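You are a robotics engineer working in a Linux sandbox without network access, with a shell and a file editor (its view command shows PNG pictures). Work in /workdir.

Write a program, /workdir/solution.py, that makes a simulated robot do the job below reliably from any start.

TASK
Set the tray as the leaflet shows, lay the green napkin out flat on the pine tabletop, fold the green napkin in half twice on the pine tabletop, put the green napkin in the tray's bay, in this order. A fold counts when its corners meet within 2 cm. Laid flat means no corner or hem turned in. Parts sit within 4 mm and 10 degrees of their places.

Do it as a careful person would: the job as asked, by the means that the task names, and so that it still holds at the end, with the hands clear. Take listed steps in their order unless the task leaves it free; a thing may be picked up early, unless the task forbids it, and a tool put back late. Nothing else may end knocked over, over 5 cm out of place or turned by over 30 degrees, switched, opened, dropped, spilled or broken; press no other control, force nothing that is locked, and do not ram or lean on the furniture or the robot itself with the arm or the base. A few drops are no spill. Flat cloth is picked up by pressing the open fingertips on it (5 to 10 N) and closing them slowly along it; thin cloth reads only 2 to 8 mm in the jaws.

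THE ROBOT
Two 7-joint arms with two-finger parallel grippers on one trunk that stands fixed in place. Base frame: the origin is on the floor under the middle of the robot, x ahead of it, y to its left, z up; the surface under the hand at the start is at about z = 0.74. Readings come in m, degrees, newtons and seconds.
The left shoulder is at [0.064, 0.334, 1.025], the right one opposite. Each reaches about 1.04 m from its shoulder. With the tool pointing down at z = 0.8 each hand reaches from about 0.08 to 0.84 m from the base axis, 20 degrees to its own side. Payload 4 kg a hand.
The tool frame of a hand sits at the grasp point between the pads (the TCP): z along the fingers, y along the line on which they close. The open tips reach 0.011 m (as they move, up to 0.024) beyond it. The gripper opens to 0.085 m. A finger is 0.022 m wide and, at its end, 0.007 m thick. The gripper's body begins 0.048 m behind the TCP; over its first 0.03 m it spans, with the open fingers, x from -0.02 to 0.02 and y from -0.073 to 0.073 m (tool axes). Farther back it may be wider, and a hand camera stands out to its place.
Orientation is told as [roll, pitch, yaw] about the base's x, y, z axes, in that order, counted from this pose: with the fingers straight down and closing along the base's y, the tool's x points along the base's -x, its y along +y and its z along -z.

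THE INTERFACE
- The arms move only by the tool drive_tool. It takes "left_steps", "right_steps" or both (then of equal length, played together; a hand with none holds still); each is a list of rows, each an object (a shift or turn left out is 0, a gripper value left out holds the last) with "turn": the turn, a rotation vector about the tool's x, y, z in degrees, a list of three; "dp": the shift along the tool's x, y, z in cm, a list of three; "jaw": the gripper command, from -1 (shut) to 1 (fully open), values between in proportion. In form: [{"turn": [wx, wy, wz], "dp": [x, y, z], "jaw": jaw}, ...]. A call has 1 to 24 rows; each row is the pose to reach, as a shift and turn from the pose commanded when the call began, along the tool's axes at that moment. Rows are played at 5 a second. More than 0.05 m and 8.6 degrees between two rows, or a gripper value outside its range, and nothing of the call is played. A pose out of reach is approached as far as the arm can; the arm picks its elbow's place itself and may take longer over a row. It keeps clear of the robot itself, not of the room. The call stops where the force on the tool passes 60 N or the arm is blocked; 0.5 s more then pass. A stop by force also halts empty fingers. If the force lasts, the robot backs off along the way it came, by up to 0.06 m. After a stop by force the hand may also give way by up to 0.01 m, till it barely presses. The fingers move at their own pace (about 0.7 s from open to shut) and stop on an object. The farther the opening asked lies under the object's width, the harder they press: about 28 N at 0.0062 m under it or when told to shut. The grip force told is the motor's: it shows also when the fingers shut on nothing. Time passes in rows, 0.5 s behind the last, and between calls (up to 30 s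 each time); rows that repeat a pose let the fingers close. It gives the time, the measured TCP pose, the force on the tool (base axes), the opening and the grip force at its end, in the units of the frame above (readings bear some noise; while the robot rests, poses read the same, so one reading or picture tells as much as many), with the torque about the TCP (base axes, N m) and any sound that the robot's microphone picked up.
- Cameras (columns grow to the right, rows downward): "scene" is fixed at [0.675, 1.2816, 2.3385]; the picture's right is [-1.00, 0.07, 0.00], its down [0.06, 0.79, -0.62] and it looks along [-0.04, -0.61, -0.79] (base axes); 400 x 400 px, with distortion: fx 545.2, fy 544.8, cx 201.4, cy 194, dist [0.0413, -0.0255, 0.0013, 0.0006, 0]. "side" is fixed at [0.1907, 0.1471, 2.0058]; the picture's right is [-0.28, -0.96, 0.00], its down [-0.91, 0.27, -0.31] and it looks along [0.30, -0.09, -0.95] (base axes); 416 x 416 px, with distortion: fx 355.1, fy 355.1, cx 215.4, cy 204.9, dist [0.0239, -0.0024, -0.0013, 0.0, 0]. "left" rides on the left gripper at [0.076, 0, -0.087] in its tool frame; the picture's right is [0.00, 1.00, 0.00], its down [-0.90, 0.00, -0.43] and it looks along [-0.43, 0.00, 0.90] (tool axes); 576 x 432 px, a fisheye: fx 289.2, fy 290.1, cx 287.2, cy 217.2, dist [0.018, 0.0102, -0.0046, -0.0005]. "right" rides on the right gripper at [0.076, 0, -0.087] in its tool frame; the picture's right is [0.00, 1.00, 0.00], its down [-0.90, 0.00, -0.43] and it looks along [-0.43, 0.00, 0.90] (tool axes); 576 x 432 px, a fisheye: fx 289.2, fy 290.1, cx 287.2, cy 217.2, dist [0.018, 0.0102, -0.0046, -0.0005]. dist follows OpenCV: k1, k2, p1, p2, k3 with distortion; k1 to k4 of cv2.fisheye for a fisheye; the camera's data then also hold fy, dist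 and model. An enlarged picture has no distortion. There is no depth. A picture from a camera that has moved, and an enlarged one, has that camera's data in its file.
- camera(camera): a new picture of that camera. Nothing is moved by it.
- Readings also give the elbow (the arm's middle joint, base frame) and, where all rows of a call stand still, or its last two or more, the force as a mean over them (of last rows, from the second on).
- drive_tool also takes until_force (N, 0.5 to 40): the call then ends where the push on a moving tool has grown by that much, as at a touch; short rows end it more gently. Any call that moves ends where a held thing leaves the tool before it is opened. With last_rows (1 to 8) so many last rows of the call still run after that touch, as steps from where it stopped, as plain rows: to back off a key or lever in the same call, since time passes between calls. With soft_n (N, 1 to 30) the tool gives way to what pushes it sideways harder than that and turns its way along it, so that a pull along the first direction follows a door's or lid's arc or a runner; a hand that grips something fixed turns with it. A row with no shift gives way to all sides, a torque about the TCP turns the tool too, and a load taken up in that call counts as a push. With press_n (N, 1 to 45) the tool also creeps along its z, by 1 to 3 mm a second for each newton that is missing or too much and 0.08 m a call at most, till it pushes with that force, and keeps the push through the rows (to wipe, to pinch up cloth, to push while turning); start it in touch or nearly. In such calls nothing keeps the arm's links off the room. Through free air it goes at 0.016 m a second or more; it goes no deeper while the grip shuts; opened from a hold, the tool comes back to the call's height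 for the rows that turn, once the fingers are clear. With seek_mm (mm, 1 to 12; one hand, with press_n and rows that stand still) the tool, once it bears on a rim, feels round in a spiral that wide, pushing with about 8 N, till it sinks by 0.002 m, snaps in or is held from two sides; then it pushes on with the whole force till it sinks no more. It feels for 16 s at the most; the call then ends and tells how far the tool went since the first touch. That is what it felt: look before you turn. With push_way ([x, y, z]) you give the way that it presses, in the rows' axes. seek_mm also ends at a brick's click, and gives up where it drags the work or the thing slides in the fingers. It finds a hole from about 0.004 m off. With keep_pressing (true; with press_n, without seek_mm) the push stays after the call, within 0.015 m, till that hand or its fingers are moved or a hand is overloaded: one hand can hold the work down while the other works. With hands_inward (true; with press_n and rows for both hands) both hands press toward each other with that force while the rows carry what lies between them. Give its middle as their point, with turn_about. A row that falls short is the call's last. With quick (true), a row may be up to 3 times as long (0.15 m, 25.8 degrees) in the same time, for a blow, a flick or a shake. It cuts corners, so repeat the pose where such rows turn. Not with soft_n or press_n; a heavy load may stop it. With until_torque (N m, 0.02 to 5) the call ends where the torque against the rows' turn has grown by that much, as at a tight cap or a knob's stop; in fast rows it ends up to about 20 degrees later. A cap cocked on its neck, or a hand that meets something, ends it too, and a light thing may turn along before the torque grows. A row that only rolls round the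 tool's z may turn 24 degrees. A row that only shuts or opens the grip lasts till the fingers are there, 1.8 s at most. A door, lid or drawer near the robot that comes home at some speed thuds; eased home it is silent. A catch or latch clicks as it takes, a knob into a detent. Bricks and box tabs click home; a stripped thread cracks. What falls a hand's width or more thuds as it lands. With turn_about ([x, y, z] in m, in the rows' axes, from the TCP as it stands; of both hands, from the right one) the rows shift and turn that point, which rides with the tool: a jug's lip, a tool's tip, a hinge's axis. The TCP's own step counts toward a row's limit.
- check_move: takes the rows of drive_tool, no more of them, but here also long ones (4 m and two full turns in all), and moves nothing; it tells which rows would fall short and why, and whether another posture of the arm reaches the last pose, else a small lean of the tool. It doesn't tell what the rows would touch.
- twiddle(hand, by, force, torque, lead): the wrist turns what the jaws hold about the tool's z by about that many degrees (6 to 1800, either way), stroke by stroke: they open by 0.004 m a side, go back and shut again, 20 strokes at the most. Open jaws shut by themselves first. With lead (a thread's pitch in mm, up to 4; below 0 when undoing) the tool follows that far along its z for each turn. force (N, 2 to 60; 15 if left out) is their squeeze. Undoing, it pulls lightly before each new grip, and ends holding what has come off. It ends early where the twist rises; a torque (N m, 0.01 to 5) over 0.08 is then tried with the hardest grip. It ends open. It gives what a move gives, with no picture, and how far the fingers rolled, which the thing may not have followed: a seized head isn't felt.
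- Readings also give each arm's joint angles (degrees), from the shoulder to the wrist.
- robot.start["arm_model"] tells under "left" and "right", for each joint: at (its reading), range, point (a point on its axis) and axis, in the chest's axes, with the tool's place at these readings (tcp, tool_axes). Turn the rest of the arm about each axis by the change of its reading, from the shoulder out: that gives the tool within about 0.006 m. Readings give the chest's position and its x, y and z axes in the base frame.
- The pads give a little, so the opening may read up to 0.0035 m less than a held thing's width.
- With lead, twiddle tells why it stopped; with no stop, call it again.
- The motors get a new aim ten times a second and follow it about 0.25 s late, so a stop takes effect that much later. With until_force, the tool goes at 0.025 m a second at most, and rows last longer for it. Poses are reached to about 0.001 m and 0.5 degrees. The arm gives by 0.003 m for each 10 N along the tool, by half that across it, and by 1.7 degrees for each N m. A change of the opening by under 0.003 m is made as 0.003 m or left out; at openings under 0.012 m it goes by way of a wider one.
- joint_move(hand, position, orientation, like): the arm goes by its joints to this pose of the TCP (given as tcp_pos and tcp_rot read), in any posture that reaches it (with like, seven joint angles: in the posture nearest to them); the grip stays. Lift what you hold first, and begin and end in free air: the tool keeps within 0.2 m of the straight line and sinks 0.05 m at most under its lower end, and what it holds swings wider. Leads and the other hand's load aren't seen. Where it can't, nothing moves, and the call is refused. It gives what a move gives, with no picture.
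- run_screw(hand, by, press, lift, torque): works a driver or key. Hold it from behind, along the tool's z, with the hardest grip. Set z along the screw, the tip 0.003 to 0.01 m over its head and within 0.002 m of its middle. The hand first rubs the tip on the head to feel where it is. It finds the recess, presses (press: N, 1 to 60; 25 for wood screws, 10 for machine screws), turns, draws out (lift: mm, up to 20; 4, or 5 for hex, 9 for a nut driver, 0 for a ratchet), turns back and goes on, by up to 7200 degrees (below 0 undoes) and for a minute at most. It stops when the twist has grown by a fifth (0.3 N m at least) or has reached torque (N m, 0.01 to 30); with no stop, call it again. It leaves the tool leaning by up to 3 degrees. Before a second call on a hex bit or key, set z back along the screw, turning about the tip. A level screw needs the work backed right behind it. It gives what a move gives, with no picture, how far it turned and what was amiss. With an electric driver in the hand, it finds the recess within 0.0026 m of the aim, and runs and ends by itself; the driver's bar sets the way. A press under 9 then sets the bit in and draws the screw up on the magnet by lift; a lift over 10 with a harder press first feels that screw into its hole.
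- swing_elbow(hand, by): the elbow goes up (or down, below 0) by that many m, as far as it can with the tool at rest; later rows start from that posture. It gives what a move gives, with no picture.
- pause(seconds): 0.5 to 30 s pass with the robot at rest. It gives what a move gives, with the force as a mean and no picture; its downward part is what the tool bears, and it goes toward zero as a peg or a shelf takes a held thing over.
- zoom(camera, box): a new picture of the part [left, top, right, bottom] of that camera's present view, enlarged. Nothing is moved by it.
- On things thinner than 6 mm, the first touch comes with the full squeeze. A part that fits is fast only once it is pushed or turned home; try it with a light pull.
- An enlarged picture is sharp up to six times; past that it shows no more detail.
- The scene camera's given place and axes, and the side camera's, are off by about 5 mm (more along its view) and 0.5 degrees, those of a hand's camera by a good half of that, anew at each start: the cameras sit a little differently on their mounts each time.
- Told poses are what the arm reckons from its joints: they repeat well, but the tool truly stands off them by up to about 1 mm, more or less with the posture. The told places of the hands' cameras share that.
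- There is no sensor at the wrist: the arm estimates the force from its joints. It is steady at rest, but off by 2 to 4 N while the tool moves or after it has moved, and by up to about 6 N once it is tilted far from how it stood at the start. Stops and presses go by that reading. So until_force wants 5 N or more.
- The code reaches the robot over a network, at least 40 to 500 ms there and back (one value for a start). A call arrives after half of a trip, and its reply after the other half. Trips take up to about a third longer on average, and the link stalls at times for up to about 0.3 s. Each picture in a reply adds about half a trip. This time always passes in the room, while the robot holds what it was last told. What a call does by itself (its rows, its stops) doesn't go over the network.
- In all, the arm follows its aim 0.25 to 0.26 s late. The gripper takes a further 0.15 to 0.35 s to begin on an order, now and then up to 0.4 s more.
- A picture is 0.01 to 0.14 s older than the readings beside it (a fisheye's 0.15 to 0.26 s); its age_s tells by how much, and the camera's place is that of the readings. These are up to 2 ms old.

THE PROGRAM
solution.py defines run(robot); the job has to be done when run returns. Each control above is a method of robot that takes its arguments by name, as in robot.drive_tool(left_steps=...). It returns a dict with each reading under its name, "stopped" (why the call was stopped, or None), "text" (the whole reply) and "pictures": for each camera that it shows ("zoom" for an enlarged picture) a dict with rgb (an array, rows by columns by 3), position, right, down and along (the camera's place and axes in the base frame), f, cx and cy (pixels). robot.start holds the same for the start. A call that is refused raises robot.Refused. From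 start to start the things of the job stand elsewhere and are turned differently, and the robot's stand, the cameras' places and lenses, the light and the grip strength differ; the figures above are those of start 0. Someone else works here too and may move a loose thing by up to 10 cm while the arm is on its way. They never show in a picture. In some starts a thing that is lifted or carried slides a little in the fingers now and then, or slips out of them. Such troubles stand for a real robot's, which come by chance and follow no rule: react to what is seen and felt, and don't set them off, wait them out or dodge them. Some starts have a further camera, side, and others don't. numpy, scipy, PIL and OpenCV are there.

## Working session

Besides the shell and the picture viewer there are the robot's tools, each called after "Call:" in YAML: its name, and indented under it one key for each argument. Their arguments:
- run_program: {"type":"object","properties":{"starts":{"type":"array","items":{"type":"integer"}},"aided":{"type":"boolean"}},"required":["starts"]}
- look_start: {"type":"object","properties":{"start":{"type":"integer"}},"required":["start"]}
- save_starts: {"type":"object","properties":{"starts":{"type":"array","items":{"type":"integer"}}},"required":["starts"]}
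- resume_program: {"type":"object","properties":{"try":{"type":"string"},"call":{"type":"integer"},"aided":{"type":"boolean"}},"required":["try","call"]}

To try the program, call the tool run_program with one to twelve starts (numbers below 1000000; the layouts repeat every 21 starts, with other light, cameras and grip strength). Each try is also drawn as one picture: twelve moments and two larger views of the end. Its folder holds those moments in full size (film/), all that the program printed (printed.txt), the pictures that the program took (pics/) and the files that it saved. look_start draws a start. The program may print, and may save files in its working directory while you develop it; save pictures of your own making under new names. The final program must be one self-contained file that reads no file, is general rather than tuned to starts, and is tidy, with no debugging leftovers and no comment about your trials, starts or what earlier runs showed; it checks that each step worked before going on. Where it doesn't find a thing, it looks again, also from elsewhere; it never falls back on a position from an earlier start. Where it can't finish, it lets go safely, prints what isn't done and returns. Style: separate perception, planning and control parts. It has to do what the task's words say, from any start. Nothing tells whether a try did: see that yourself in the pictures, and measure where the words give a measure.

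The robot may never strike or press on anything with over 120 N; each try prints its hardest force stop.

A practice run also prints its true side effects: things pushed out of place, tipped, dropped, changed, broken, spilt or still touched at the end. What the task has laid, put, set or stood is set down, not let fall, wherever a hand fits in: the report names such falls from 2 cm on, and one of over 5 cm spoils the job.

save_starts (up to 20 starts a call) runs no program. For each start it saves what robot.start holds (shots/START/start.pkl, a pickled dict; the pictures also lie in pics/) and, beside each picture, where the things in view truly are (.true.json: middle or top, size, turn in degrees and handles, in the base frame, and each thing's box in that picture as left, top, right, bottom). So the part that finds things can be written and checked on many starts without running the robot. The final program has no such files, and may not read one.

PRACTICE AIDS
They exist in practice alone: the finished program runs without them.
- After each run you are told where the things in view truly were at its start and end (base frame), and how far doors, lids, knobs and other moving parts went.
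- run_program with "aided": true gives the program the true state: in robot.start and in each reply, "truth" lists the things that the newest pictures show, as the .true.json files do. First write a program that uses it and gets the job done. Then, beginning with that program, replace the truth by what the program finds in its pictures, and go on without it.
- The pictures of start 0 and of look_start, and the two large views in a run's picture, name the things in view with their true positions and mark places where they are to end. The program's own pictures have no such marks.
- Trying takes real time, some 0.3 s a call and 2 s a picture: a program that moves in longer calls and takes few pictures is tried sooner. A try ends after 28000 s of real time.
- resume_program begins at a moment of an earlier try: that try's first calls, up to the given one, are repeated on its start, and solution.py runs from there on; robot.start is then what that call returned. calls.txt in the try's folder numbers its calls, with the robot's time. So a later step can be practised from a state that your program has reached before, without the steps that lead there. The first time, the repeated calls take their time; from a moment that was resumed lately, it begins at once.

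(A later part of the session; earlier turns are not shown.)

```bash
cd /workdir; ls; ls dev src; wc -l src/*; cat dev/build.sh
```

```text
dev
pics
runs
shots
solution.py
src
src_mirror
src_v1
src_v2
start0
dev:
a.png
aims.pk
b.png
b2.py
base.py
build.sh
c2.py
c3.py
cl.py
cloth.py
dbg.py
drops.py
dsum.sh
e60.py
e61.py
e70.py
e71.py
e72.py
e73.py
ed.py
errs.py
first4.py
lib.py
lying.pk
m.py
mock.py
mont.py
notray.py
pumpk.pk
pumpk2.pk
pumps.pk
recs.py
show.py
solution_v2.py
sum.sh
t1.py
t10.py
t11.py
t12.py
t13.py
t14.py
t15.py
t16.py
t17.py
t18.py
t19.py
t2.py
t20.py
t21.py
t22.py
t23.py
t24.py
t25.py
t26.py
t27.py
t28.py
t29.py
t3.py
t30.py
t31.py
t32.py
t33.py
t4.py
t40.py
t41.py
t42.py
t43.py
t44.py
t45.py
t46.py
t47.py
t48.py
t49.py
t5.py
t50.py
t6.py
t60.py
t61.py
t62.py
t7.py
t70.py
t71.py
t72.py
t73.py
t74.py
t75.py
t76.py
t8.py
t9.py
topple.py
truth.py
v.py
x1.py
x2.py
x3.py

src:
p0_head.py
p1_camera.py
p2_tray.py
p3_parts.py
p4_napkin.py
q1_poses.py
q2_grasps.py
q3_folds.py
r1_arms.py
r2_bench.py
r3_tray.py
r4_napkin.py
r9_run.py
   196 src/p0_head.py
   169 src/p1_camera.py
    79 src/p2_tray.py
   254 src/p3_parts.py
    79 src/p4_napkin.py
   113 src/q1_poses.py
   233 src/q2_grasps.py
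   113 src/q3_folds.py
   118 src/r1_arms.py
   144 src/r2_bench.py
   230 src/r3_tray.py
   220 src/r4_napkin.py
    28 src/r9_run.py
  1976 total
#!/bin/bash
# build.sh [dev files to append]; no args = final program
cd /workdir; cat src/p*.py src/q*.py src/r*.py "$@" > solution.py; python -m pyflakes solution.py 2>/dev/null; python -c "import ast;ast.parse(open('solution.py').read())"; wc -l solution.py
```

```bash
cd /workdir; cat src/q3_folds.py src/r4_napkin.py
```

```text
# The napkin is moved about under pressing fingertips. To be lifted, its near hem is slid just over the table's
# edge, where the fingers take it by its faces; they then turn it upright and lay it over.

PAIR_GAP, SINGLE_GAP, HEM_GAP = 0.06, 0.075, 0.04
SIDE = {'left': 1, 'right': -1}
HEM_INSET = 0.02


def press_pose(point, heading, gap, lean=(0.0, 0.0)):
    """The pose that has the open fingertips just touching the napkin."""
    q = tips_at(np.r_[point[:2], NAPKIN_Z], heading, lean, gap)
    return shifted(q, abs(tool_axes(q)[2]) @ [0.009, 0.005, 0] * UP)


def pair_poses(frame, spot, spacing, tilt, swing):
    """Both hands on the napkin, to the left and right of a spot on it. The right wrist leans toward its shoulder."""
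    stances = {'left': (frame.yaw + 90, 5), 'right': (frame.yaw - 90 - swing, tilt)}
    return {hand: press_pose(frame.point(np.add(spot, (0, SIDE[hand] * spacing / 2)), 0), heading, PAIR_GAP, lean * unit(heading))
            for hand, (heading, lean) in stances.items()}


def plan_drag(frames, ahead, solids):
    """Poses in which both hands take the open napkin through some places, pressing as far apart as there is room for."""
    outline = hand_points(PAIR_GAP)
    best, least = None, np.inf
    for back, narrower, tilt, swing in product((0, 0.03, 0.06, 0.10), (0, 0.04, 0.08), (20, 27, 33), (0, 30)):
        cost = 6 * (back + narrower) + (tilt + swing) / 200
        if cost < least:
            way = [pair_poses(frame, (ahead - back, narrower / 2), 0.24 - narrower, tilt, swing) for frame in frames]
            strain = max(arm_strain(hand, shifted(q, rise * UP)) for pair in way for hand, q in pair.items() for rise in (0, 0.05))
            room = min(clearance('right', pair['right'], outline, solids) for pair in way)
            cost += strain / 4 + 10 * max(0, strain - 0.9) + 200 * max(0, 0.008 - room)
            if cost < least:
                best, least = way, cost
    return best


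def hem_grips(corners, near_edge, spacing=None):
    """Where the fingertips take the hem: one hand by each corner, or both by the left one, where the layers lie higher."""
    left = np.array([near_edge - 0.0025, corners['left'][1] - HEM_INSET, TABLE_Z])
    if spacing is None:
        return {'left': left, 'right': np.array([left[0], corners['right'][1] + HEM_INSET, TABLE_Z])}
    return {'left': left + 0.0005 * UP, 'right': left + [0, -spacing, 0.004]}


def taut_spacing(grips):
    """How far apart the hands hold the open napkin's hem, so that it is drawn straight even if it lay in ripples."""
    return max(grips['left'][1] - grips['right'][1], OPEN[1] - 2 * HEM_INSET + 0.002) + 0.006


def hem_pose(hand, point, near_edge, turned=0.0, gap=0.0):
    """The pose that has the fingertips on the hem: across it as it lies (turned = 0), or holding it upright (1)."""
    side, slant = SIDE[hand], (56 if near_edge < 0.29 else 50)
    lying = np.r_[side * (90 - slant), 50 * unit(180 - side * slant)[:2]]
    angles = lying + turned * (np.array([side * 90, 0, side * 37]) - lying)
    return tips_at(point, angles[0], angles[1:], gap)


def hem_approach(grips, near_edge):
    """Poses that bring the hands from above to just short of their grips, and last the poses at the grips."""
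    wider = max(0, 0.21 - norm(grips['left'] - grips['right']))
    return [{hand: hem_pose(hand, grip + [-back, -aside * (hand == 'right'), rise], near_edge, gap=0.02) for hand, grip in grips.items()}
            for back, aside, rise in ((0.01, wider, 0.16), (0.02, 0, 0.05), (0.032, 0, 0), (0, 0, 0))]


def hem_poses(point, spacing, near_edge, turned=1.0, skew=0.0):
    """Both hands holding the hem, to the left and right of a point."""
    return {hand: hem_pose(hand, point + side * np.array([skew, spacing / 2, 0]), near_edge, turned) for hand, side in SIDE.items()}


def fold_arc(y, spacing, near_edge):
    """Poses that lift the hem until it is turned over and bring it most of the way to the far hem."""
    return [hem_poses(np.array([near_edge + ahead, y, NAPKIN_Z + rise]), spacing, near_edge, turned) for ahead, rise, turned in (
        (0, 0.025, 0), (0.01, 0.10, 0.4), (0.02, 0.19, 0.7), (0.04, 0.18, 0.85), (0.08, 0.13, 1), (0.15, 0.075, 1), (0.18, 0.045, 1))]


def mirrored(grip, held_corner, lower_corner):
    """Where a point near a held corner belongs once the fold is made."""
    return lower_corner + (grip - held_corner) * [-1, 1, 0]


def first_landing(targets, spacing, near_edge):
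    """Where the hands let go of the first fold, given where their grips belong. The hem falls forward as it is
    released, and the napkin, which is not quite square, is left its slant."""
    middle, skew = (targets['left'] + targets['right']) / 2, (targets['left'] - targets['right'])[0] / 2
    return hem_poses(np.r_[middle[:2] + [-0.0145, 0.005], TABLE_Z + 0.013], spacing, near_edge, skew=skew + 0.0045)


def second_landing(targets, spacing, near_edge):
    """The same for the second fold, where all corners lie by the left hand."""
    return hem_poses(np.r_[targets['left'][:2] + [-0.0110, 0.003 - spacing / 2], TABLE_Z + 0.017], spacing, near_edge)


def straight_wrist(hand, point, heading):
    """The pose that has the fingertips at a point and the hand in line with the forearm."""
    home, lower = SHOULDER[hand] - point, FOREARM + HAND_LENGTH + tip_length(0)
    rise = np.arcsin(home[2] / norm(home)) + np.arccos((home @ home + lower ** 2 - UPPER_ARM ** 2) / (2 * norm(home) * lower))
    return tips_at(point, heading, (90 - np.degrees(rise)) * unit(bearing(home)))


def bay_way(y, spacing, near_edge, tray):
    """Poses that carry the folded napkin, hanging, over the far side of the bay, and poses that lay it down from there.
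    The right wrist passes through straight as it rises; passing beside that, it would be wound half a turn."""
    def over_bay(ahead, rise):
        return hem_poses(tray.point(BAY_CENTRE + [ahead, 0.009], TABLE_Z + rise), spacing, near_edge)

    lift = [hem_poses(np.array([near_edge + ahead, y, TABLE_Z + rise]), spacing, near_edge, turned)
            for ahead, rise, turned in ((0, 0.028, 0), (0.04, 0.10, 0.4), (0.16, 0.21, 1))]
    lift[1]['right'] = straight_wrist('right', np.array([near_edge + 0.04, y - spacing / 2, TABLE_Z + 0.10]), lift[1]['right'][3])
    carry = [over_bay(0.015, 0.21), over_bay(0.098, 0.21), over_bay(0.098, 0.175)]
    return lift + carry, [over_bay(0.098 - 0.156 * k, 0.165 - 0.141 * k ** 1.25) for k in np.linspace(0, 1, 9)]


class NapkinJob:
    """Lays the napkin flat, folds it twice and puts it into the bay."""

    def __init__(self, bench):
        self.bench, self.arms = bench, bench.arms
        self.sheet = self.corners = self.grips = None

    @property
    def edge(self):
        return self.bench.near_edge

    def lay_flat(self):
        """Draws the napkin square onto a free part of the table, until all of it lies there flat.
        Cloth wrinkles ahead of the hands and is drawn smooth behind them, so they press near the hem that leads."""
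        tray = self.bench.tray
        y = max(0.35 if self.edge < 0.34 else 0.30, tray.y + 0.42)
        self.survey(self.sheet.frame if self.sheet else Frame(self.edge + 0.19, tray.y + 0.36, 0), OPEN)
        for _ in range(6):
            now = self.sheet.frame
            on_table = self.sheet.outline[:, 0].min() > self.edge + 0.003
            if on_table and self.sheet.is_flat(OPEN) and abs(now.yaw) < 3 and abs(now.y - y) < 0.02:
                return
            forward = not on_table or now.x < self.edge + 0.2
            goal = Frame(self.edge + (0.21 if forward else 0.185), y, 0)
            clear = Frame(max(now.x, goal.x), now.y + np.clip(goal.y - now.y, -0.02, 0.06), now.yaw)
            self.drag([now, clear, goal], np.clip(3 * (goal.x - now.x), -0.08, 0.08))
            self.survey(goal, OPEN)
        raise Trouble('the napkin does not lie flat')

    def first_fold(self):
        for _ in range(4):
            self.bring_to_edge(OPEN, 0.0135)
            if self.take_hem(None, HEM_GAP) and self.fold(taut_spacing(self.grips), first_landing):
                return self.check_fold(HALVED[::-1])
            self.lay_flat()
        raise Trouble('the hands could not keep hold of the hem')

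    def second_fold(self):
        """Turns the halved napkin so that its open side is on the left, and folds its near end over."""
        edge, now = self.edge, self.sheet.frame
        y = np.interp(edge, [0.27, 0.42], [0.42, 0.35])
        pivot = max(y - 0.08, self.bench.tray.y + 0.325)
        self.slide(now, [Frame(edge + 0.17, pivot, now.yaw), Frame(edge + 0.21, pivot, 30), Frame(edge + 0.22, pivot + 0.01, 60),
                         Frame(edge + 0.22, pivot + 0.025, 90), Frame(edge + 0.21, y, 90)], -90)
        self.survey(Frame(edge + 0.21, y, 0), HALVED)
        for _ in range(4):
            self.bring_to_edge(HALVED, 0.0165)
            if self.take_hem(0.125, HEM_GAP) and self.fold(0.127, second_landing):
                return self.check_fold(QUARTERED)
            self.survey(self.sheet.frame, HALVED)
        raise Trouble('the hands could not keep hold of the hem')

    def put_in_bay(self):
        """Turns the folded napkin so that its corners are near and left, takes it there and lays it into the bay."""
        now = self.sheet.frame
        turned = Frame(self.edge + 0.15, now.y, 90)
        self.slide(now, [replace(turned, yaw=now.yaw), turned], -45)
        self.survey(replace(turned, yaw=0), QUARTERED)
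        self.look_at_tray()
        for _ in range(4):
            self.bring_to_edge(QUARTERED, 0.017)
            if self.take_hem(0.10, HEM_GAP + 0.01):
                carry, lay = bay_way(self.grips['left'][1] - 0.05, 0.10, self.edge, self.bench.tray)
                self.arms.move(carry, 0.0, step=0.025, hold=3)
                self.arms.move(lay, 0.0, step=0.016, hold=1)
                self.release(0.022)
                return self.check_bay()
            self.survey(self.sheet.frame, QUARTERED)
        raise Trouble('the hands could not take the folded napkin')

    def stand_by(self):
        """Takes the right hand out of the left one's way."""
        now, aside = self.arms.pose('right'), pose([self.edge + 0.15, -0.10, 0.97], -60, (0, -15))
        if norm((now - aside)[:3]) > 0.01:
            if now[2] < 0.9:
                self.arms.shift(['right'], (0.92 - now[2]) * UP)
            self.arms.reseat('right', aside)
            self.arms.wait(['right'], 1, FULL_GAP)

    def survey(self, guess, size):
        """Looks at the napkin from above, again from elsewhere if it is not where or what it should be."""
        self.stand_by()
        self.sheet, height = None, 0.12 + max(size)
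        for turn in (0, 90, -90, 0):
            middle = guess.point((0, 0), NAPKIN_Z)
            self.bench.view('left', guess.point(box(size / 2 + 0.01, [0]), TABLE_Z), height)
            sheet = find_napkin(self.arms.look('left'), middle, max(size) / 2 + 0.18, self.edge)
            if sheet and abs(2 * sheet.half - size).max() < 0.035 and norm(sheet.middle - middle) < 0.06:
                self.sheet = sheet
                return
            guess = sheet.frame if sheet else Frame(*(middle + 0.2 * unit(turn))[:2], 0)
            height += 0.03
        raise Trouble('the napkin does not show in the shape that it should have')

    def press_along(self, way, gap):
        """Presses the open fingertips on the napkin at the first poses and takes it along through the others."""
        def raised(rise):
            return {hand: shifted(q, rise * UP) for hand, q in way[0].items()}

        arms = self.arms
        arms.move([raised(0.12), raised(0.05), raised(0.002)], gap)
        arms.wait(way[0], 3, press_n=6)
        level = [{hand: shifted(q, (arms.pose(hand) - q)[2] * UP) for hand, q in poses.items()} for poses in way[1:]]
        arms.move(level, gap, step=0.018, press_n=6)
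        arms.shift(way[0], 0.05 * UP, gap=gap)

    def drag(self, frames, ahead):
        """Takes the open napkin through some places under both hands."""
        self.press_along(plan_drag(frames, ahead, self.bench.solids()), PAIR_GAP)

    def slide(self, start, frames, heading, spot=(0, 0)):
        """Takes the folded napkin through some places under the left hand."""
        self.press_along([{'left': press_pose(frame.point(spot, 0), frame.yaw + heading, SINGLE_GAP)} for frame in [start] + frames], SINGLE_GAP)

    def bring_to_edge(self, size, overhang):
        """Slides the napkin until its near hem stands over the table's edge."""
        for leeway in (0.004, 0.004, 0.004, 0.005, 0.006, 0.007):
            left, right = (self.sheet.corner(-1, side) for side in (1, -1))
            excess = self.edge - overhang - np.array([left[0], right[0]])
            if abs(excess[0]) < leeway and abs(excess[1]) < leeway + 0.003 * (size is not OPEN):
                return
            hem = Frame(*(left + right)[:2] / 2, bearing(left - right) - 90)
            goal = Frame(self.edge - overhang, hem.y, 0)
            if size is OPEN:
                self.drag([hem, goal], 0.13)
            else:
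                self.slide(hem, [replace(hem, yaw=0), goal], 0, (min(0.11, size[0] * 0.45), 0))
            self.survey(replace(goal, x=goal.x + size[0] / 2), size)
        raise Trouble("the napkin could not be brought to the table's edge")

    def holds(self):
        return all(self.arms.grips(hand) and self.arms.gap(hand) > 0.0005 for hand in HANDS)

    def take_hem(self, spacing, gap):
        """Shuts both hands on the hem where it stands over the edge. They back off again if a close look does not show
        its corners there, or if either hand misses it."""
        arms = self.arms
        expected = {hand: self.sheet.corner(-1, SIDE[hand]) for hand in (HANDS[:1] if spacing else HANDS)}
        approach = hem_approach(hem_grips(expected, self.edge, spacing), self.edge)[:-1]
        arms.move({'left': approach[0]['left']}, gap)
        arms.reseat('right', approach[0]['right'])
        arms.move(approach[1:], gap, step=0.03, hold=1)
        self.corners = {hand: self.close_look(hand, corner, -1, 0.015) for hand, corner in expected.items()}
        if all(corner is not None for corner in self.corners.values()):
            self.grips = hem_grips(self.corners, self.edge, spacing)
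            arms.move(hem_approach(self.grips, self.edge)[-2:], gap, step=0.012, hold=1)
            arms.shut(HANDS)
            arms.shift(HANDS, [-0.004, 0, 0], gap=0.0)
            if self.holds():
                arms.shift(HANDS, 0.010 * UP, gap=0.0, step=0.005)
                return True
        self.back_off(approach, gap)
        return False

    def back_off(self, approach, gap):
        self.arms.wait(HANDS, 3, gap)
        self.arms.move(approach[::-1], gap, step=0.025)

    def close_look(self, hand, guess, ahead, leeway):
        """The napkin's near or far corner on a hand's side, as that hand's camera shows it close to a guess; or None."""
        sheet = find_napkin(self.arms.look(hand), np.r_[guess[:2], NAPKIN_Z], 0.09, self.edge)
        if sheet and abs(sheet.frame.yaw) < 15 and norm((sheet.corner(ahead, SIDE[hand]) - guess)[:2]) < leeway:
            return sheet.corner(ahead, SIDE[hand])
        return None

    def fold(self, spacing, landing):
        """Lays the held hem over onto the far one, with the hands that far apart; tells whether they had hold of it all
        the way. The lower layer slides a little as the fold tightens, so they aim again just before they land."""
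        grips = self.grips
        arc = fold_arc((grips['left'][1] + grips['right'][1]) / 2, spacing, self.edge)
        self.arms.move(arc, 0.0, step=0.02, hold=1)
        if not self.holds():
            self.arms.move(arc[-2::-1], 0.0, step=0.02)
            self.back_off(hem_approach(grips, self.edge)[:-1], HEM_GAP)
            return False
        for short in (0.018, 0):
            targets = {hand: mirrored(grips[hand], corner, self.far_corner(hand, corner[1])) for hand, corner in self.corners.items()}
            goals = landing(targets, spacing, self.edge)
            self.arms.move({hand: shifted(q, [-short, 0, short / 3]) for hand, q in goals.items()}, 0.0, step=0.01, hold=1)
        self.release(0.018)
        return True

    def far_corner(self, hand, y):
        for _ in range(3):
            corner = self.close_look(hand, np.array([self.edge + 0.245, y, NAPKIN_Z]), 1, 0.05)
            if corner is not None:
                return corner
            self.arms.shift(HANDS, [-0.015, 0, 0.01], gap=0.0, step=0.01, hold=1)
        raise Trouble("the napkin's far corner does not show")

    def release(self, gap):
        """Opens the fingers a little and draws them off the hem."""
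        arms = self.arms
        arms.wait(HANDS, 4, gap)
        arms.move({hand: shifted(arms.pose(hand), -0.036 * tool_axes(arms.pose(hand))[:, 2]) for hand in HANDS}, gap, step=0.012)
        arms.shift(HANDS, [-0.02, 0, 0.08], gap=gap, hold=1)

    def check_fold(self, size):
        self.survey(Frame(self.edge + 0.16, self.sheet.frame.y, 0), size)
        if self.sheet.mismatch(size) > 0.025:
            raise Trouble("the napkin's corners do not meet")

    def look_at_tray(self):
        self.bench.view('right', self.bench.tray.point(box(TRAY_HALF, [0]), TRAY_TOP), 0.33)
        picture = self.arms.look('right')
        if not self.bench.check_tray(picture):
            picture = self.bench.locate_tray()
        self.stand_by()
        return picture

    def check_bay(self):
        self.arms.shift(HANDS, 0.06 * UP)
        self.arms.move({'left': REST['left']}, FULL_GAP)
        self.stand_by()
        picture, tray = self.look_at_tray(), self.bench.tray
        self.sheet = find_napkin(picture, tray.point(BAY_CENTRE, BAY_Z + 0.008), 0.2, 9)
        if not self.sheet or (abs(tray.local(self.sheet.outline) - BAY_CENTRE) > BAY_HALF + 0.005).any():
            raise Trouble('the napkin does not lie within the bay')
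```

```bash
cd /workdir; diff -r src_v2 src; cat dev/cl.py dev/notray.py dev/errs.py; cat dev/t76.py
```

```text
diff -r src_v2/q3_folds.py src/q3_folds.py
47a48,52
> def taut_spacing(grips):
>     """How far apart the hands hold the open napkin's hem, so that it is drawn straight even if it lay in ripples."""
>     return max(grips['left'][1] - grips['right'][1], OPEN[1] - 2 * HEM_INSET + 0.002) + 0.006
> 
> 
57a63
>     wider = max(0, 0.21 - norm(grips['left'] - grips['right']))
59c65
<             for back, aside, rise in ((0.01, 0.10, 0.16), (0.02, 0, 0.05), (0.032, 0, 0), (0, 0, 0))]
---
>             for back, aside, rise in ((0.01, wider, 0.16), (0.02, 0, 0.05), (0.032, 0, 0), (0, 0, 0))]
78c84
< def first_landing(targets, y, spacing, near_edge):
---
> def first_landing(targets, spacing, near_edge):
80c86
<     released, and it cannot be shifted sideways without being skewed, so the two errors are shared."""
---
>     released, and the napkin, which is not quite square, is left its slant."""
82,83c88
<     share = (skew - (middle[1] - y)) / 2 + 0.0005
<     return hem_poses(np.array([middle[0] - 0.0145, y - share - 0.002, TABLE_Z + 0.013]), spacing, near_edge, skew=0.9 * share - 0.0021)
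---
>     return hem_poses(np.r_[middle[:2] + [-0.0145, 0.005], TABLE_Z + 0.013], spacing, near_edge, skew=skew + 0.0045)
86c91
< def second_landing(targets, y, spacing, near_edge):
---
> def second_landing(targets, spacing, near_edge):
88c93
<     return hem_poses(np.r_[targets['left'][:2] + [-0.0115, 0.006 - spacing / 2], TABLE_Z + 0.017], spacing, near_edge)
---
>     return hem_poses(np.r_[targets['left'][:2] + [-0.0110, 0.003 - spacing / 2], TABLE_Z + 0.017], spacing, near_edge)
diff -r src_v2/r1_arms.py src/r1_arms.py
91c91
<         """Goes to a pose in free air by the joints, so that the elbow ends up and the wrist unwound."""
---
>         """Goes to a pose in free air by the joints, so that the elbow ends up and the wrist unwound; failing that, in a line."""
93,95c93,99
<         self.reading = self.call('joint_move', hand=hand, position=q[:3].tolist(), orientation=turn.tolist(),
<                                  like=posture(hand, q)[0].tolist())
<         self.heading[hand] = q[3]
---
>         try:
>             self.reading = self.call('joint_move', hand=hand, position=q[:3].tolist(), orientation=turn.tolist(),
>                                      like=posture(hand, q)[0].tolist())
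>             self.heading[hand] = q[3]
>         except Trouble:
>             self.move({hand: q}, hold=1)
>             self.raise_elbow(hand)
diff -r src_v2/r4_napkin.py src/r4_napkin.py
35c35
<             if self.take_hem(None, HEM_GAP) and self.fold(0.006, first_landing):
---
>             if self.take_hem(None, HEM_GAP) and self.fold(taut_spacing(self.grips), first_landing):
50c50
<             if self.take_hem(0.125, HEM_GAP) and self.fold(0.002, second_landing):
---
>             if self.take_hem(0.125, HEM_GAP) and self.fold(0.127, second_landing):
149a150
>             arms.shift(HANDS, [-0.004, 0, 0], gap=0.0)
150a152
>                 arms.shift(HANDS, 0.010 * UP, gap=0.0, step=0.005)
166,167c168,170
<     def fold(self, stretch, landing):
<         """Lays the held hem over onto the far one; tells whether the hands had hold of it all the way."""
---
>     def fold(self, spacing, landing):
>         """Lays the held hem over onto the far one, with the hands that far apart; tells whether they had hold of it all
>         the way. The lower layer slides a little as the fold tightens, so they aim again just before they land."""
169,170c172
<         y, spacing = (grips['left'][1] + grips['right'][1]) / 2, grips['left'][1] - grips['right'][1] + stretch
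<         arc = fold_arc(y, spacing, self.edge)
---
>         arc = fold_arc((grips['left'][1] + grips['right'][1]) / 2, spacing, self.edge)
176,177c178,181
<         targets = {hand: mirrored(grips[hand], corner, self.far_corner(hand, corner[1])) for hand, corner in self.corners.items()}
<         self.arms.move(landing(targets, y, spacing, self.edge), 0.0, step=0.01, hold=1)
---
>         for short in (0.018, 0):
>             targets = {hand: mirrored(grips[hand], corner, self.far_corner(hand, corner[1])) for hand, corner in self.corners.items()}
>             goals = landing(targets, spacing, self.edge)
>             self.arms.move({hand: shifted(q, [-short, 0, short / 3]) for hand, q in goals.items()}, 0.0, step=0.01, hold=1)

# ---- cloth harness ----
def tnap():
    o = SPY.things('green napkin'); return np.array(o[0]['own_corners']) if o else None
def spread(C): return mm(max(norm(a-b) for a in C for b in C))
def peek(s, tag):
    old = SPY.tag; SPY.tag = tag; s.arms.look('left'); SPY.tag = old; return tnap()
def _surv(s, r, b, *a):
    h = s.sheet; C = tnap(); O = np.array([s.edge, 0, NAPKIN_Z])
    note('| S', mm([h.frame.x-s.edge, h.frame.y]), round(h.frame.yaw, 1), mm(2*h.half), 'rag', mm(h.ragged()), 'ov', mm([s.edge-h.corner(-1, k)[0] for k in (1, -1)]))
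hook(NapkinJob, 'survey', _surv, tag='survey')
hook(NapkinJob, 'take_hem', lambda s, r, b, *a: note('hem', mm([s.arms.gap(h) for h in HANDS], 1), '' if r else 'MISS'), tag='hem')
def _far(s, r, b, hand, guess, ahead, leeway):
    C = tnap()
    if r is None: note('NOCORNER')
    else: note('cnr', mm(r[0]-s.edge), *[str(mm((r-c)[:2])).replace(' ', '') for c in (C if C is not None else []) if norm(c-r) < 0.03 and (C[:, 1].max()-C[:, 1].min() > 0.2)])
hook(NapkinJob, 'close_look', _far, tag=lambda s, h, g, a, l: 'near' if a > 0 else 'hem')
for nm in ('lay_flat', 'first_fold', 'second_fold', 'put_in_bay'):
    def _aft(s, r, b, nm=nm):
        C = tnap()
        if C is not None:
            if nm == 'first_fold': note('ERR1', mm(C[3]-C[0]), mm(C[2]-C[1]))
            if nm == 'second_fold': note('ERR2', spread(C), mm((C-C.mean(0))[:, :2]))
            if nm == 'put_in_bay': note('END', spread(C), mm((C-C.mean(0))[:, :2]), mm(s.bench.tray.local(s.sheet.middle)-BAY_CENTRE), mm(2*s.sheet.half), SPY.things('green napkin')[0].get('top_z'))
        note('t%d' % SPY.last['time'], 'n%d' % SPY.n); flush()
    hook(NapkinJob, nm, _aft, lambda s, nm=nm: note(nm, 'k%d' % (SPY.k+1)), tag=nm)
for nm in ('lay_flat', 'first_fold', 'second_fold', 'put_in_bay'):
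    hook(NapkinJob, nm, None, lambda s, nm=nm: dump(s.bench, step=nm, sheet=s.sheet and ((s.sheet.frame.x, s.sheet.frame.y, s.sheet.frame.yaw), s.sheet.half, s.sheet.outline)))
hook(NapkinJob, 'release', None, lambda s, g: note('J', *np.round(SPY.last['right_joint angles']).astype(int)[[2, 4, 5]]))
hook(Arms, 'shut', lambda s, r, b, h: len(h) == 2 and note('F', *[round(SPY.last[k+'_force'][0]) for k in h]))
_fl = first_landing
def first_landing(targets, spacing, near_edge):
    y = (SPY.arms.pose('left')[1]+SPY.arms.pose('right')[1])/2; q = _fl(targets, spacing, near_edge)
    note('FL dy', mm((targets['left'][1]+targets['right'][1])/2-y, 1), 'sk', mm((targets['left']-targets['right'])[0]/2, 1), 'cy', mm((q['left'][1]+q['right'][1])/2-y, 1), 'cs', mm((q['left']-q['right'])[0]/2, 1)); return q
hook(NapkinJob, 'release', None, lambda s, g: peek(s, 'pre') is None)
TrayJob.run = lambda s: s.bench.filled.extend(LEAFLET_STEPS)
import glob,re,sys,numpy as np
A=[];B=[];E=[]
for g in sys.argv[1:]:
  for d in sorted(glob.glob('/workdir/runs/'+g+'_*')):
    t=open(d+'/log.txt').read()
    m1=re.search(r'ERR1 (\[.*?\]) (\[.*?\])',t); m2=re.search(r'ERR2 (\d+) (\[\[.*?\]\])',t); m3=re.search(r'END (\d+) (\[\[.*?\]\])',t)
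    if not m1: continue
    row=[d.split('/')[-1].replace('_start',' '),'L%d'%(int(d.split('start')[1])%21),eval(m1[1])[:2],eval(m1[2])[:2]]; E.append(row[2]+row[3])
    for m,L in((m2,A),(m3,B)):
        if m: C=np.array(eval(m[2]))[:,:2]; C=(C-C[2])[[1,0,3]]; L.append(C); row+=['|',m[1],*C.tolist()]
    print(' '.join(str(x).replace(', ',',') for x in row))
f=lambda a: str(np.round(a,1).tolist()).replace(', ',',')
for n,L in(('E1',E),('F2 C1,C0,C3',A),('END',B)):
    if L: print(n,f(np.mean(L,0)),'sd',f(np.std(L,0)))
from lib import *
import glob,re
np.set_printoptions(precision=1,suppress=True,linewidth=220)
def C(r):
    o=[t for t in r['truth'] if t['name']=='green napkin']; return np.array(o[0]['own_corners'])*1000 if o else None
def per(r,c,a,s,ex):
    sh=find_napkin(rpic(r),np.r_[c[:2]/1e3,NAPKIN_Z],.09,ex); return (sh.corner(a,s)*1e3-c)[:2] if sh else np.full(2,np.nan)
X=[];Y=[]
for g in sys.argv[1:]:
  for d in sorted(glob.glob('/workdir/runs/'+g+'_*')):
    R=recs(d.split('/')[-1]); n=[k for k,r in enumerate(R) if r['tag']=='near']; p=[k for k,r in enumerate(R) if r['tag']=='pre']
    if len(n)!=6: print(d,'odd',len(n)); continue
    m=re.search(r'tray \[(\d+),.*edges \[(-\d+)',open(d+'/log.txt').read()); ex=(int(m[1])+int(m[2]))/1000
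    f=lambda k: C(R[k])[[1,2]].mean(0); h=lambda k: C(R[k])[[0,3]].mean(0)
    row=np.r_[per(R[n[4]-1],h(n[4]-1),-1,1,ex),per(R[n[4]],f(n[4]),1,1,ex),per(R[n[5]],f(n[5]),1,1,ex),(f(n[5])-f(n[4]))[0],(f(p[1])-f(n[5]))[0],(f(p[1]+1)-f(p[1]))[0],(h(p[1]+1)-h(p[1]))[:2],(h(p[1]+1)-f(p[1]+1))[:2]]
    X.append(row); print(d[-4:],row.round().astype(int))
    c=lambda k,j: C(R[k])[j]
    Y.append(np.r_[per(R[n[0]],c(n[0],3),1,1,ex),per(R[n[2]],c(n[2],3),1,1,ex),per(R[n[1]],c(n[1],2),1,-1,ex),per(R[n[3]],c(n[3],2),1,-1,ex),*[(c(b,j)-c(a,j))[:2] for j in (3,2) for a,b in((n[0],n[2]),(n[2],p[0]+1))]])
print('F2: near perc, far perc1, far perc2, farmove a b c, fall xy, centring'); print(np.mean(X,0)); print(np.std(X,0))
print('F1: L perc1 perc2, R perc1 perc2, C3 move a, b, C2 move a, b'); print(np.mean(Y,0)); print(np.std(Y,0))
```

```bash
cd /workdir; for n in 043 044 045 047; do echo $n; python dev/errs.py $n; done
```

```text
043
043 2104 L4 [-9,10] [6,0] | 16 [1,-6] [1,10] [3,-1] | 15 [6,2] [-9,0] [2,2]
043 2110 L10 [-5,-3] [-1,-16] | 20 [-16,1] [4,5] [-8,-4] | 20 [4,-13] [0,6] [5,-7]
043 2111 L11 [-3,-5] [8,-9] | 17 [-9,-8] [-8,4] [-16,-5] | 20 [13,-4] [5,-4] [14,-14]
043 2114 L14 [-5,0] [1,-7] | 13 [-7,-1] [0,10] [-7,-1] | 13 [3,-5] [-4,0] [6,-8]
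043 2115 L15 [-4,4] [1,-4] | 14 [-5,-1] [-8,10] [-8,-2] | 13 [4,-4] [0,-8] [7,-12]
043 2116 L16 [-5,-1] [4,-10] | 16 [-9,-3] [5,4] [-3,-6] | 14 [7,-6] [1,7] [9,-2]
043 2117 L17 [-1,-4] [-2,-15] | 17 [-15,2] [2,6] [-8,0] | 17 [3,-13] [1,4] [6,-10]
043 2118 L18 [-3,-3] [6,-7] | 13 [-7,-6] [3,4] [-9,-2] | 13 [4,-7] [-2,1] [1,-13]
043 2119 L19 [-1,1] [4,-4] | 11 [-6,-4] [-5,3] [-9,-4] | 12 [11,-1] [4,-5] [5,-11]
043 2120 L20 [-3,8] [6,-3] | 10 [-6,-5] [-7,5] [-6,-1] | 10 [10,-2] [5,-5] [8,-4]
043 2128 L7 [4,13] [2,-6] | 18 [-6,-3] [-18,2] [-12,5] | 19 [14,0] [12,-14] [8,-13]
E1 [-3.2,1.8,3.2,-7.4] sd [3.1,5.8,3.1,4.7]
F2 C1,C0,C3 [[-7.7,-3.1],[-2.8,5.7],[-7.5,-1.9]] sd [[4.5,3.0],[6.7,2.8],[4.6,2.8]]
END [[7.2,-4.8],[1.2,-1.6],[6.5,-8.4]] sd [[3.9,4.6],[5.2,6.0],[3.3,4.9]]
044
044 2129 L8 [-9,12] [19,7] | 23 [4,-19] [-2,3] [4,-15] | 22 [20,10] [2,0] [11,4]
044 2131 L10 [1,7] [11,-2] | 10 [-4,-8] [-1,2] [4,-2] | 12 [10,1] [0,2] [-2,1]
044 2132 L11 [-4,-3] [-5,-11] | 15 [-9,4] [4,11] [-5,0] | 14 [1,-9] [-3,4] [5,-7]
044 2133 L12 [-9,8] [9,0] | 19 [-3,-7] [3,11] [2,1] | 16 [12,1] [-4,3] [2,1]
044 2134 L13 [3,-4] [0,-9] | 11 [-9,1] [-3,5] [-10,3] | 13 [-2,-8] [0,-3] [-2,-13]
044 2135 L14 [2,2] [12,-6] | 17 [-10,-8] [5,0] [-1,-4] | 13 [12,-4] [2,5] [1,-1]
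044 2136 L15 [-3,0] [8,-5] | 12 [-6,-6] [5,-2] [1,-12] | 16 [12,-3] [11,4] [16,0]
044 2137 L16 [-3,4] [19,-2] | 15 [-6,-15] [-2,-1] [-2,-8] | 14 [14,-2] [3,-2] [5,-6]
044 2138 L17 [2,-4] [9,-8] | 15 [-8,-9] [7,-10] [0,-13] | 16 [9,-4] [11,10] [12,2]
044 2139 L18 [-5,8] [12,0] | 16 [-3,-11] [0,5] [1,-5] | 15 [12,1] [-3,-2] [3,-2]
044 2140 L19 [-5,0] [5,-5] | 14 [-5,-5] [-2,3] [-6,-10] | 12 [9,-3] [3,-1] [11,-5]
E1 [-2.7,2.7,9.0,-3.7] sd [4.1,5.2,6.8,4.8]
F2 C1,C0,C3 [[-5.4,-7.5],[1.3,2.5],[-1.1,-5.9]] sd [[3.8,6.2],[3.4,5.7],[4.2,5.8]]
END [[9.9,-1.8],[2.0,1.8],[5.6,-2.4]] sd [[5.7,4.9],[4.8,3.7],[5.8,4.7]]
045
047
047 2155 L13 [5,-3] [9,-8] | 14 [-8,-10] [-3,-10] [-8,-11] | 16 [13,-5] [15,-1] [13,-9]
047 2156 L14 [2,3] [13,-5] | 13 [-7,-11] [-7,-5] [-12,-5] | 16 [12,-5] [12,-5] [8,-14]
047 2157 L15 [-8,4] [8,-2] | 15 [-5,-9] [-6,7] [-5,-2] | 15 [12,-1] [-2,-6] [6,-7]
047 2158 L16 [6,4] [8,-6] | 13 [-9,-7] [0,-13] [-1,-9] | 21 [13,-4] [20,8] [9,-5]
047 2160 L18 [1,4] [9,-4] | 13 [-8,-7] [-7,-6] [-7,-10] | 14 [8,-7] [12,-7] [9,-10]
047 2163 L0 [-3,-2] [5,-10] | 13 [-10,-4] [-7,7] [-12,-2] | 16 [7,-6] [0,-4] [4,-15]
047 2164 L1 [1,-5] [3,-15] | 18 [-14,-2] [-5,1] [-16,-6] | 21 [2,-16] [3,-5] [6,-20]
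047 2165 L2 [-1,-1] [5,-10] | 23 [-11,-4] [-8,-7] [-13,-20] | 22 [6,-10] [12,-6] [14,-17]
047 2170 L7 [6,4] [12,-13] | 22 [-17,-12] [-8,-7] [-11,0] | 24 [17,-17] [11,-3] [2,-12]
047 2171 L8 [-4,-4] [4,-3] | 15 [-6,-1] [4,2] [-7,-8] | 14 [-3,-8] [-2,2] [8,-10]
047 2175 L12 [1,-1] [3,-10] | 16 [-12,-1] [-10,1] [-15,-4] | 21 [5,-11] [5,-11] [10,-19]
047 2191 L7 [2,4] [4,-6] | 11 [-7,-5] [-8,-2] [-9,-5] | 10 [6,-5] [7,-6] [6,-7]
E1 [0.7,0.6,6.9,-7.7] sd [4.0,3.4,3.3,3.9]
F2 C1,C0,C3 [[-9.5,-6.1],[-5.4,-2.7],[-9.7,-6.8]] sd [[3.4,3.7],[3.8,6.1],[4.1,5.1]]
END [[8.2,-7.9],[7.8,-3.7],[7.9,-12.1]] sd [[5.3,4.6],[6.8,4.7],[3.3,4.7]]Traceback (most recent call last):
  File "/workdir/dev/errs.py", line 5, in <module>
    t=open(d+'/log.txt').read()
      ~~~~^^^^^^^^^^^^^^
FileNotFoundError: [Errno 2] No such file or directory: '/workdir/runs/045_start2130/log.txt'
```

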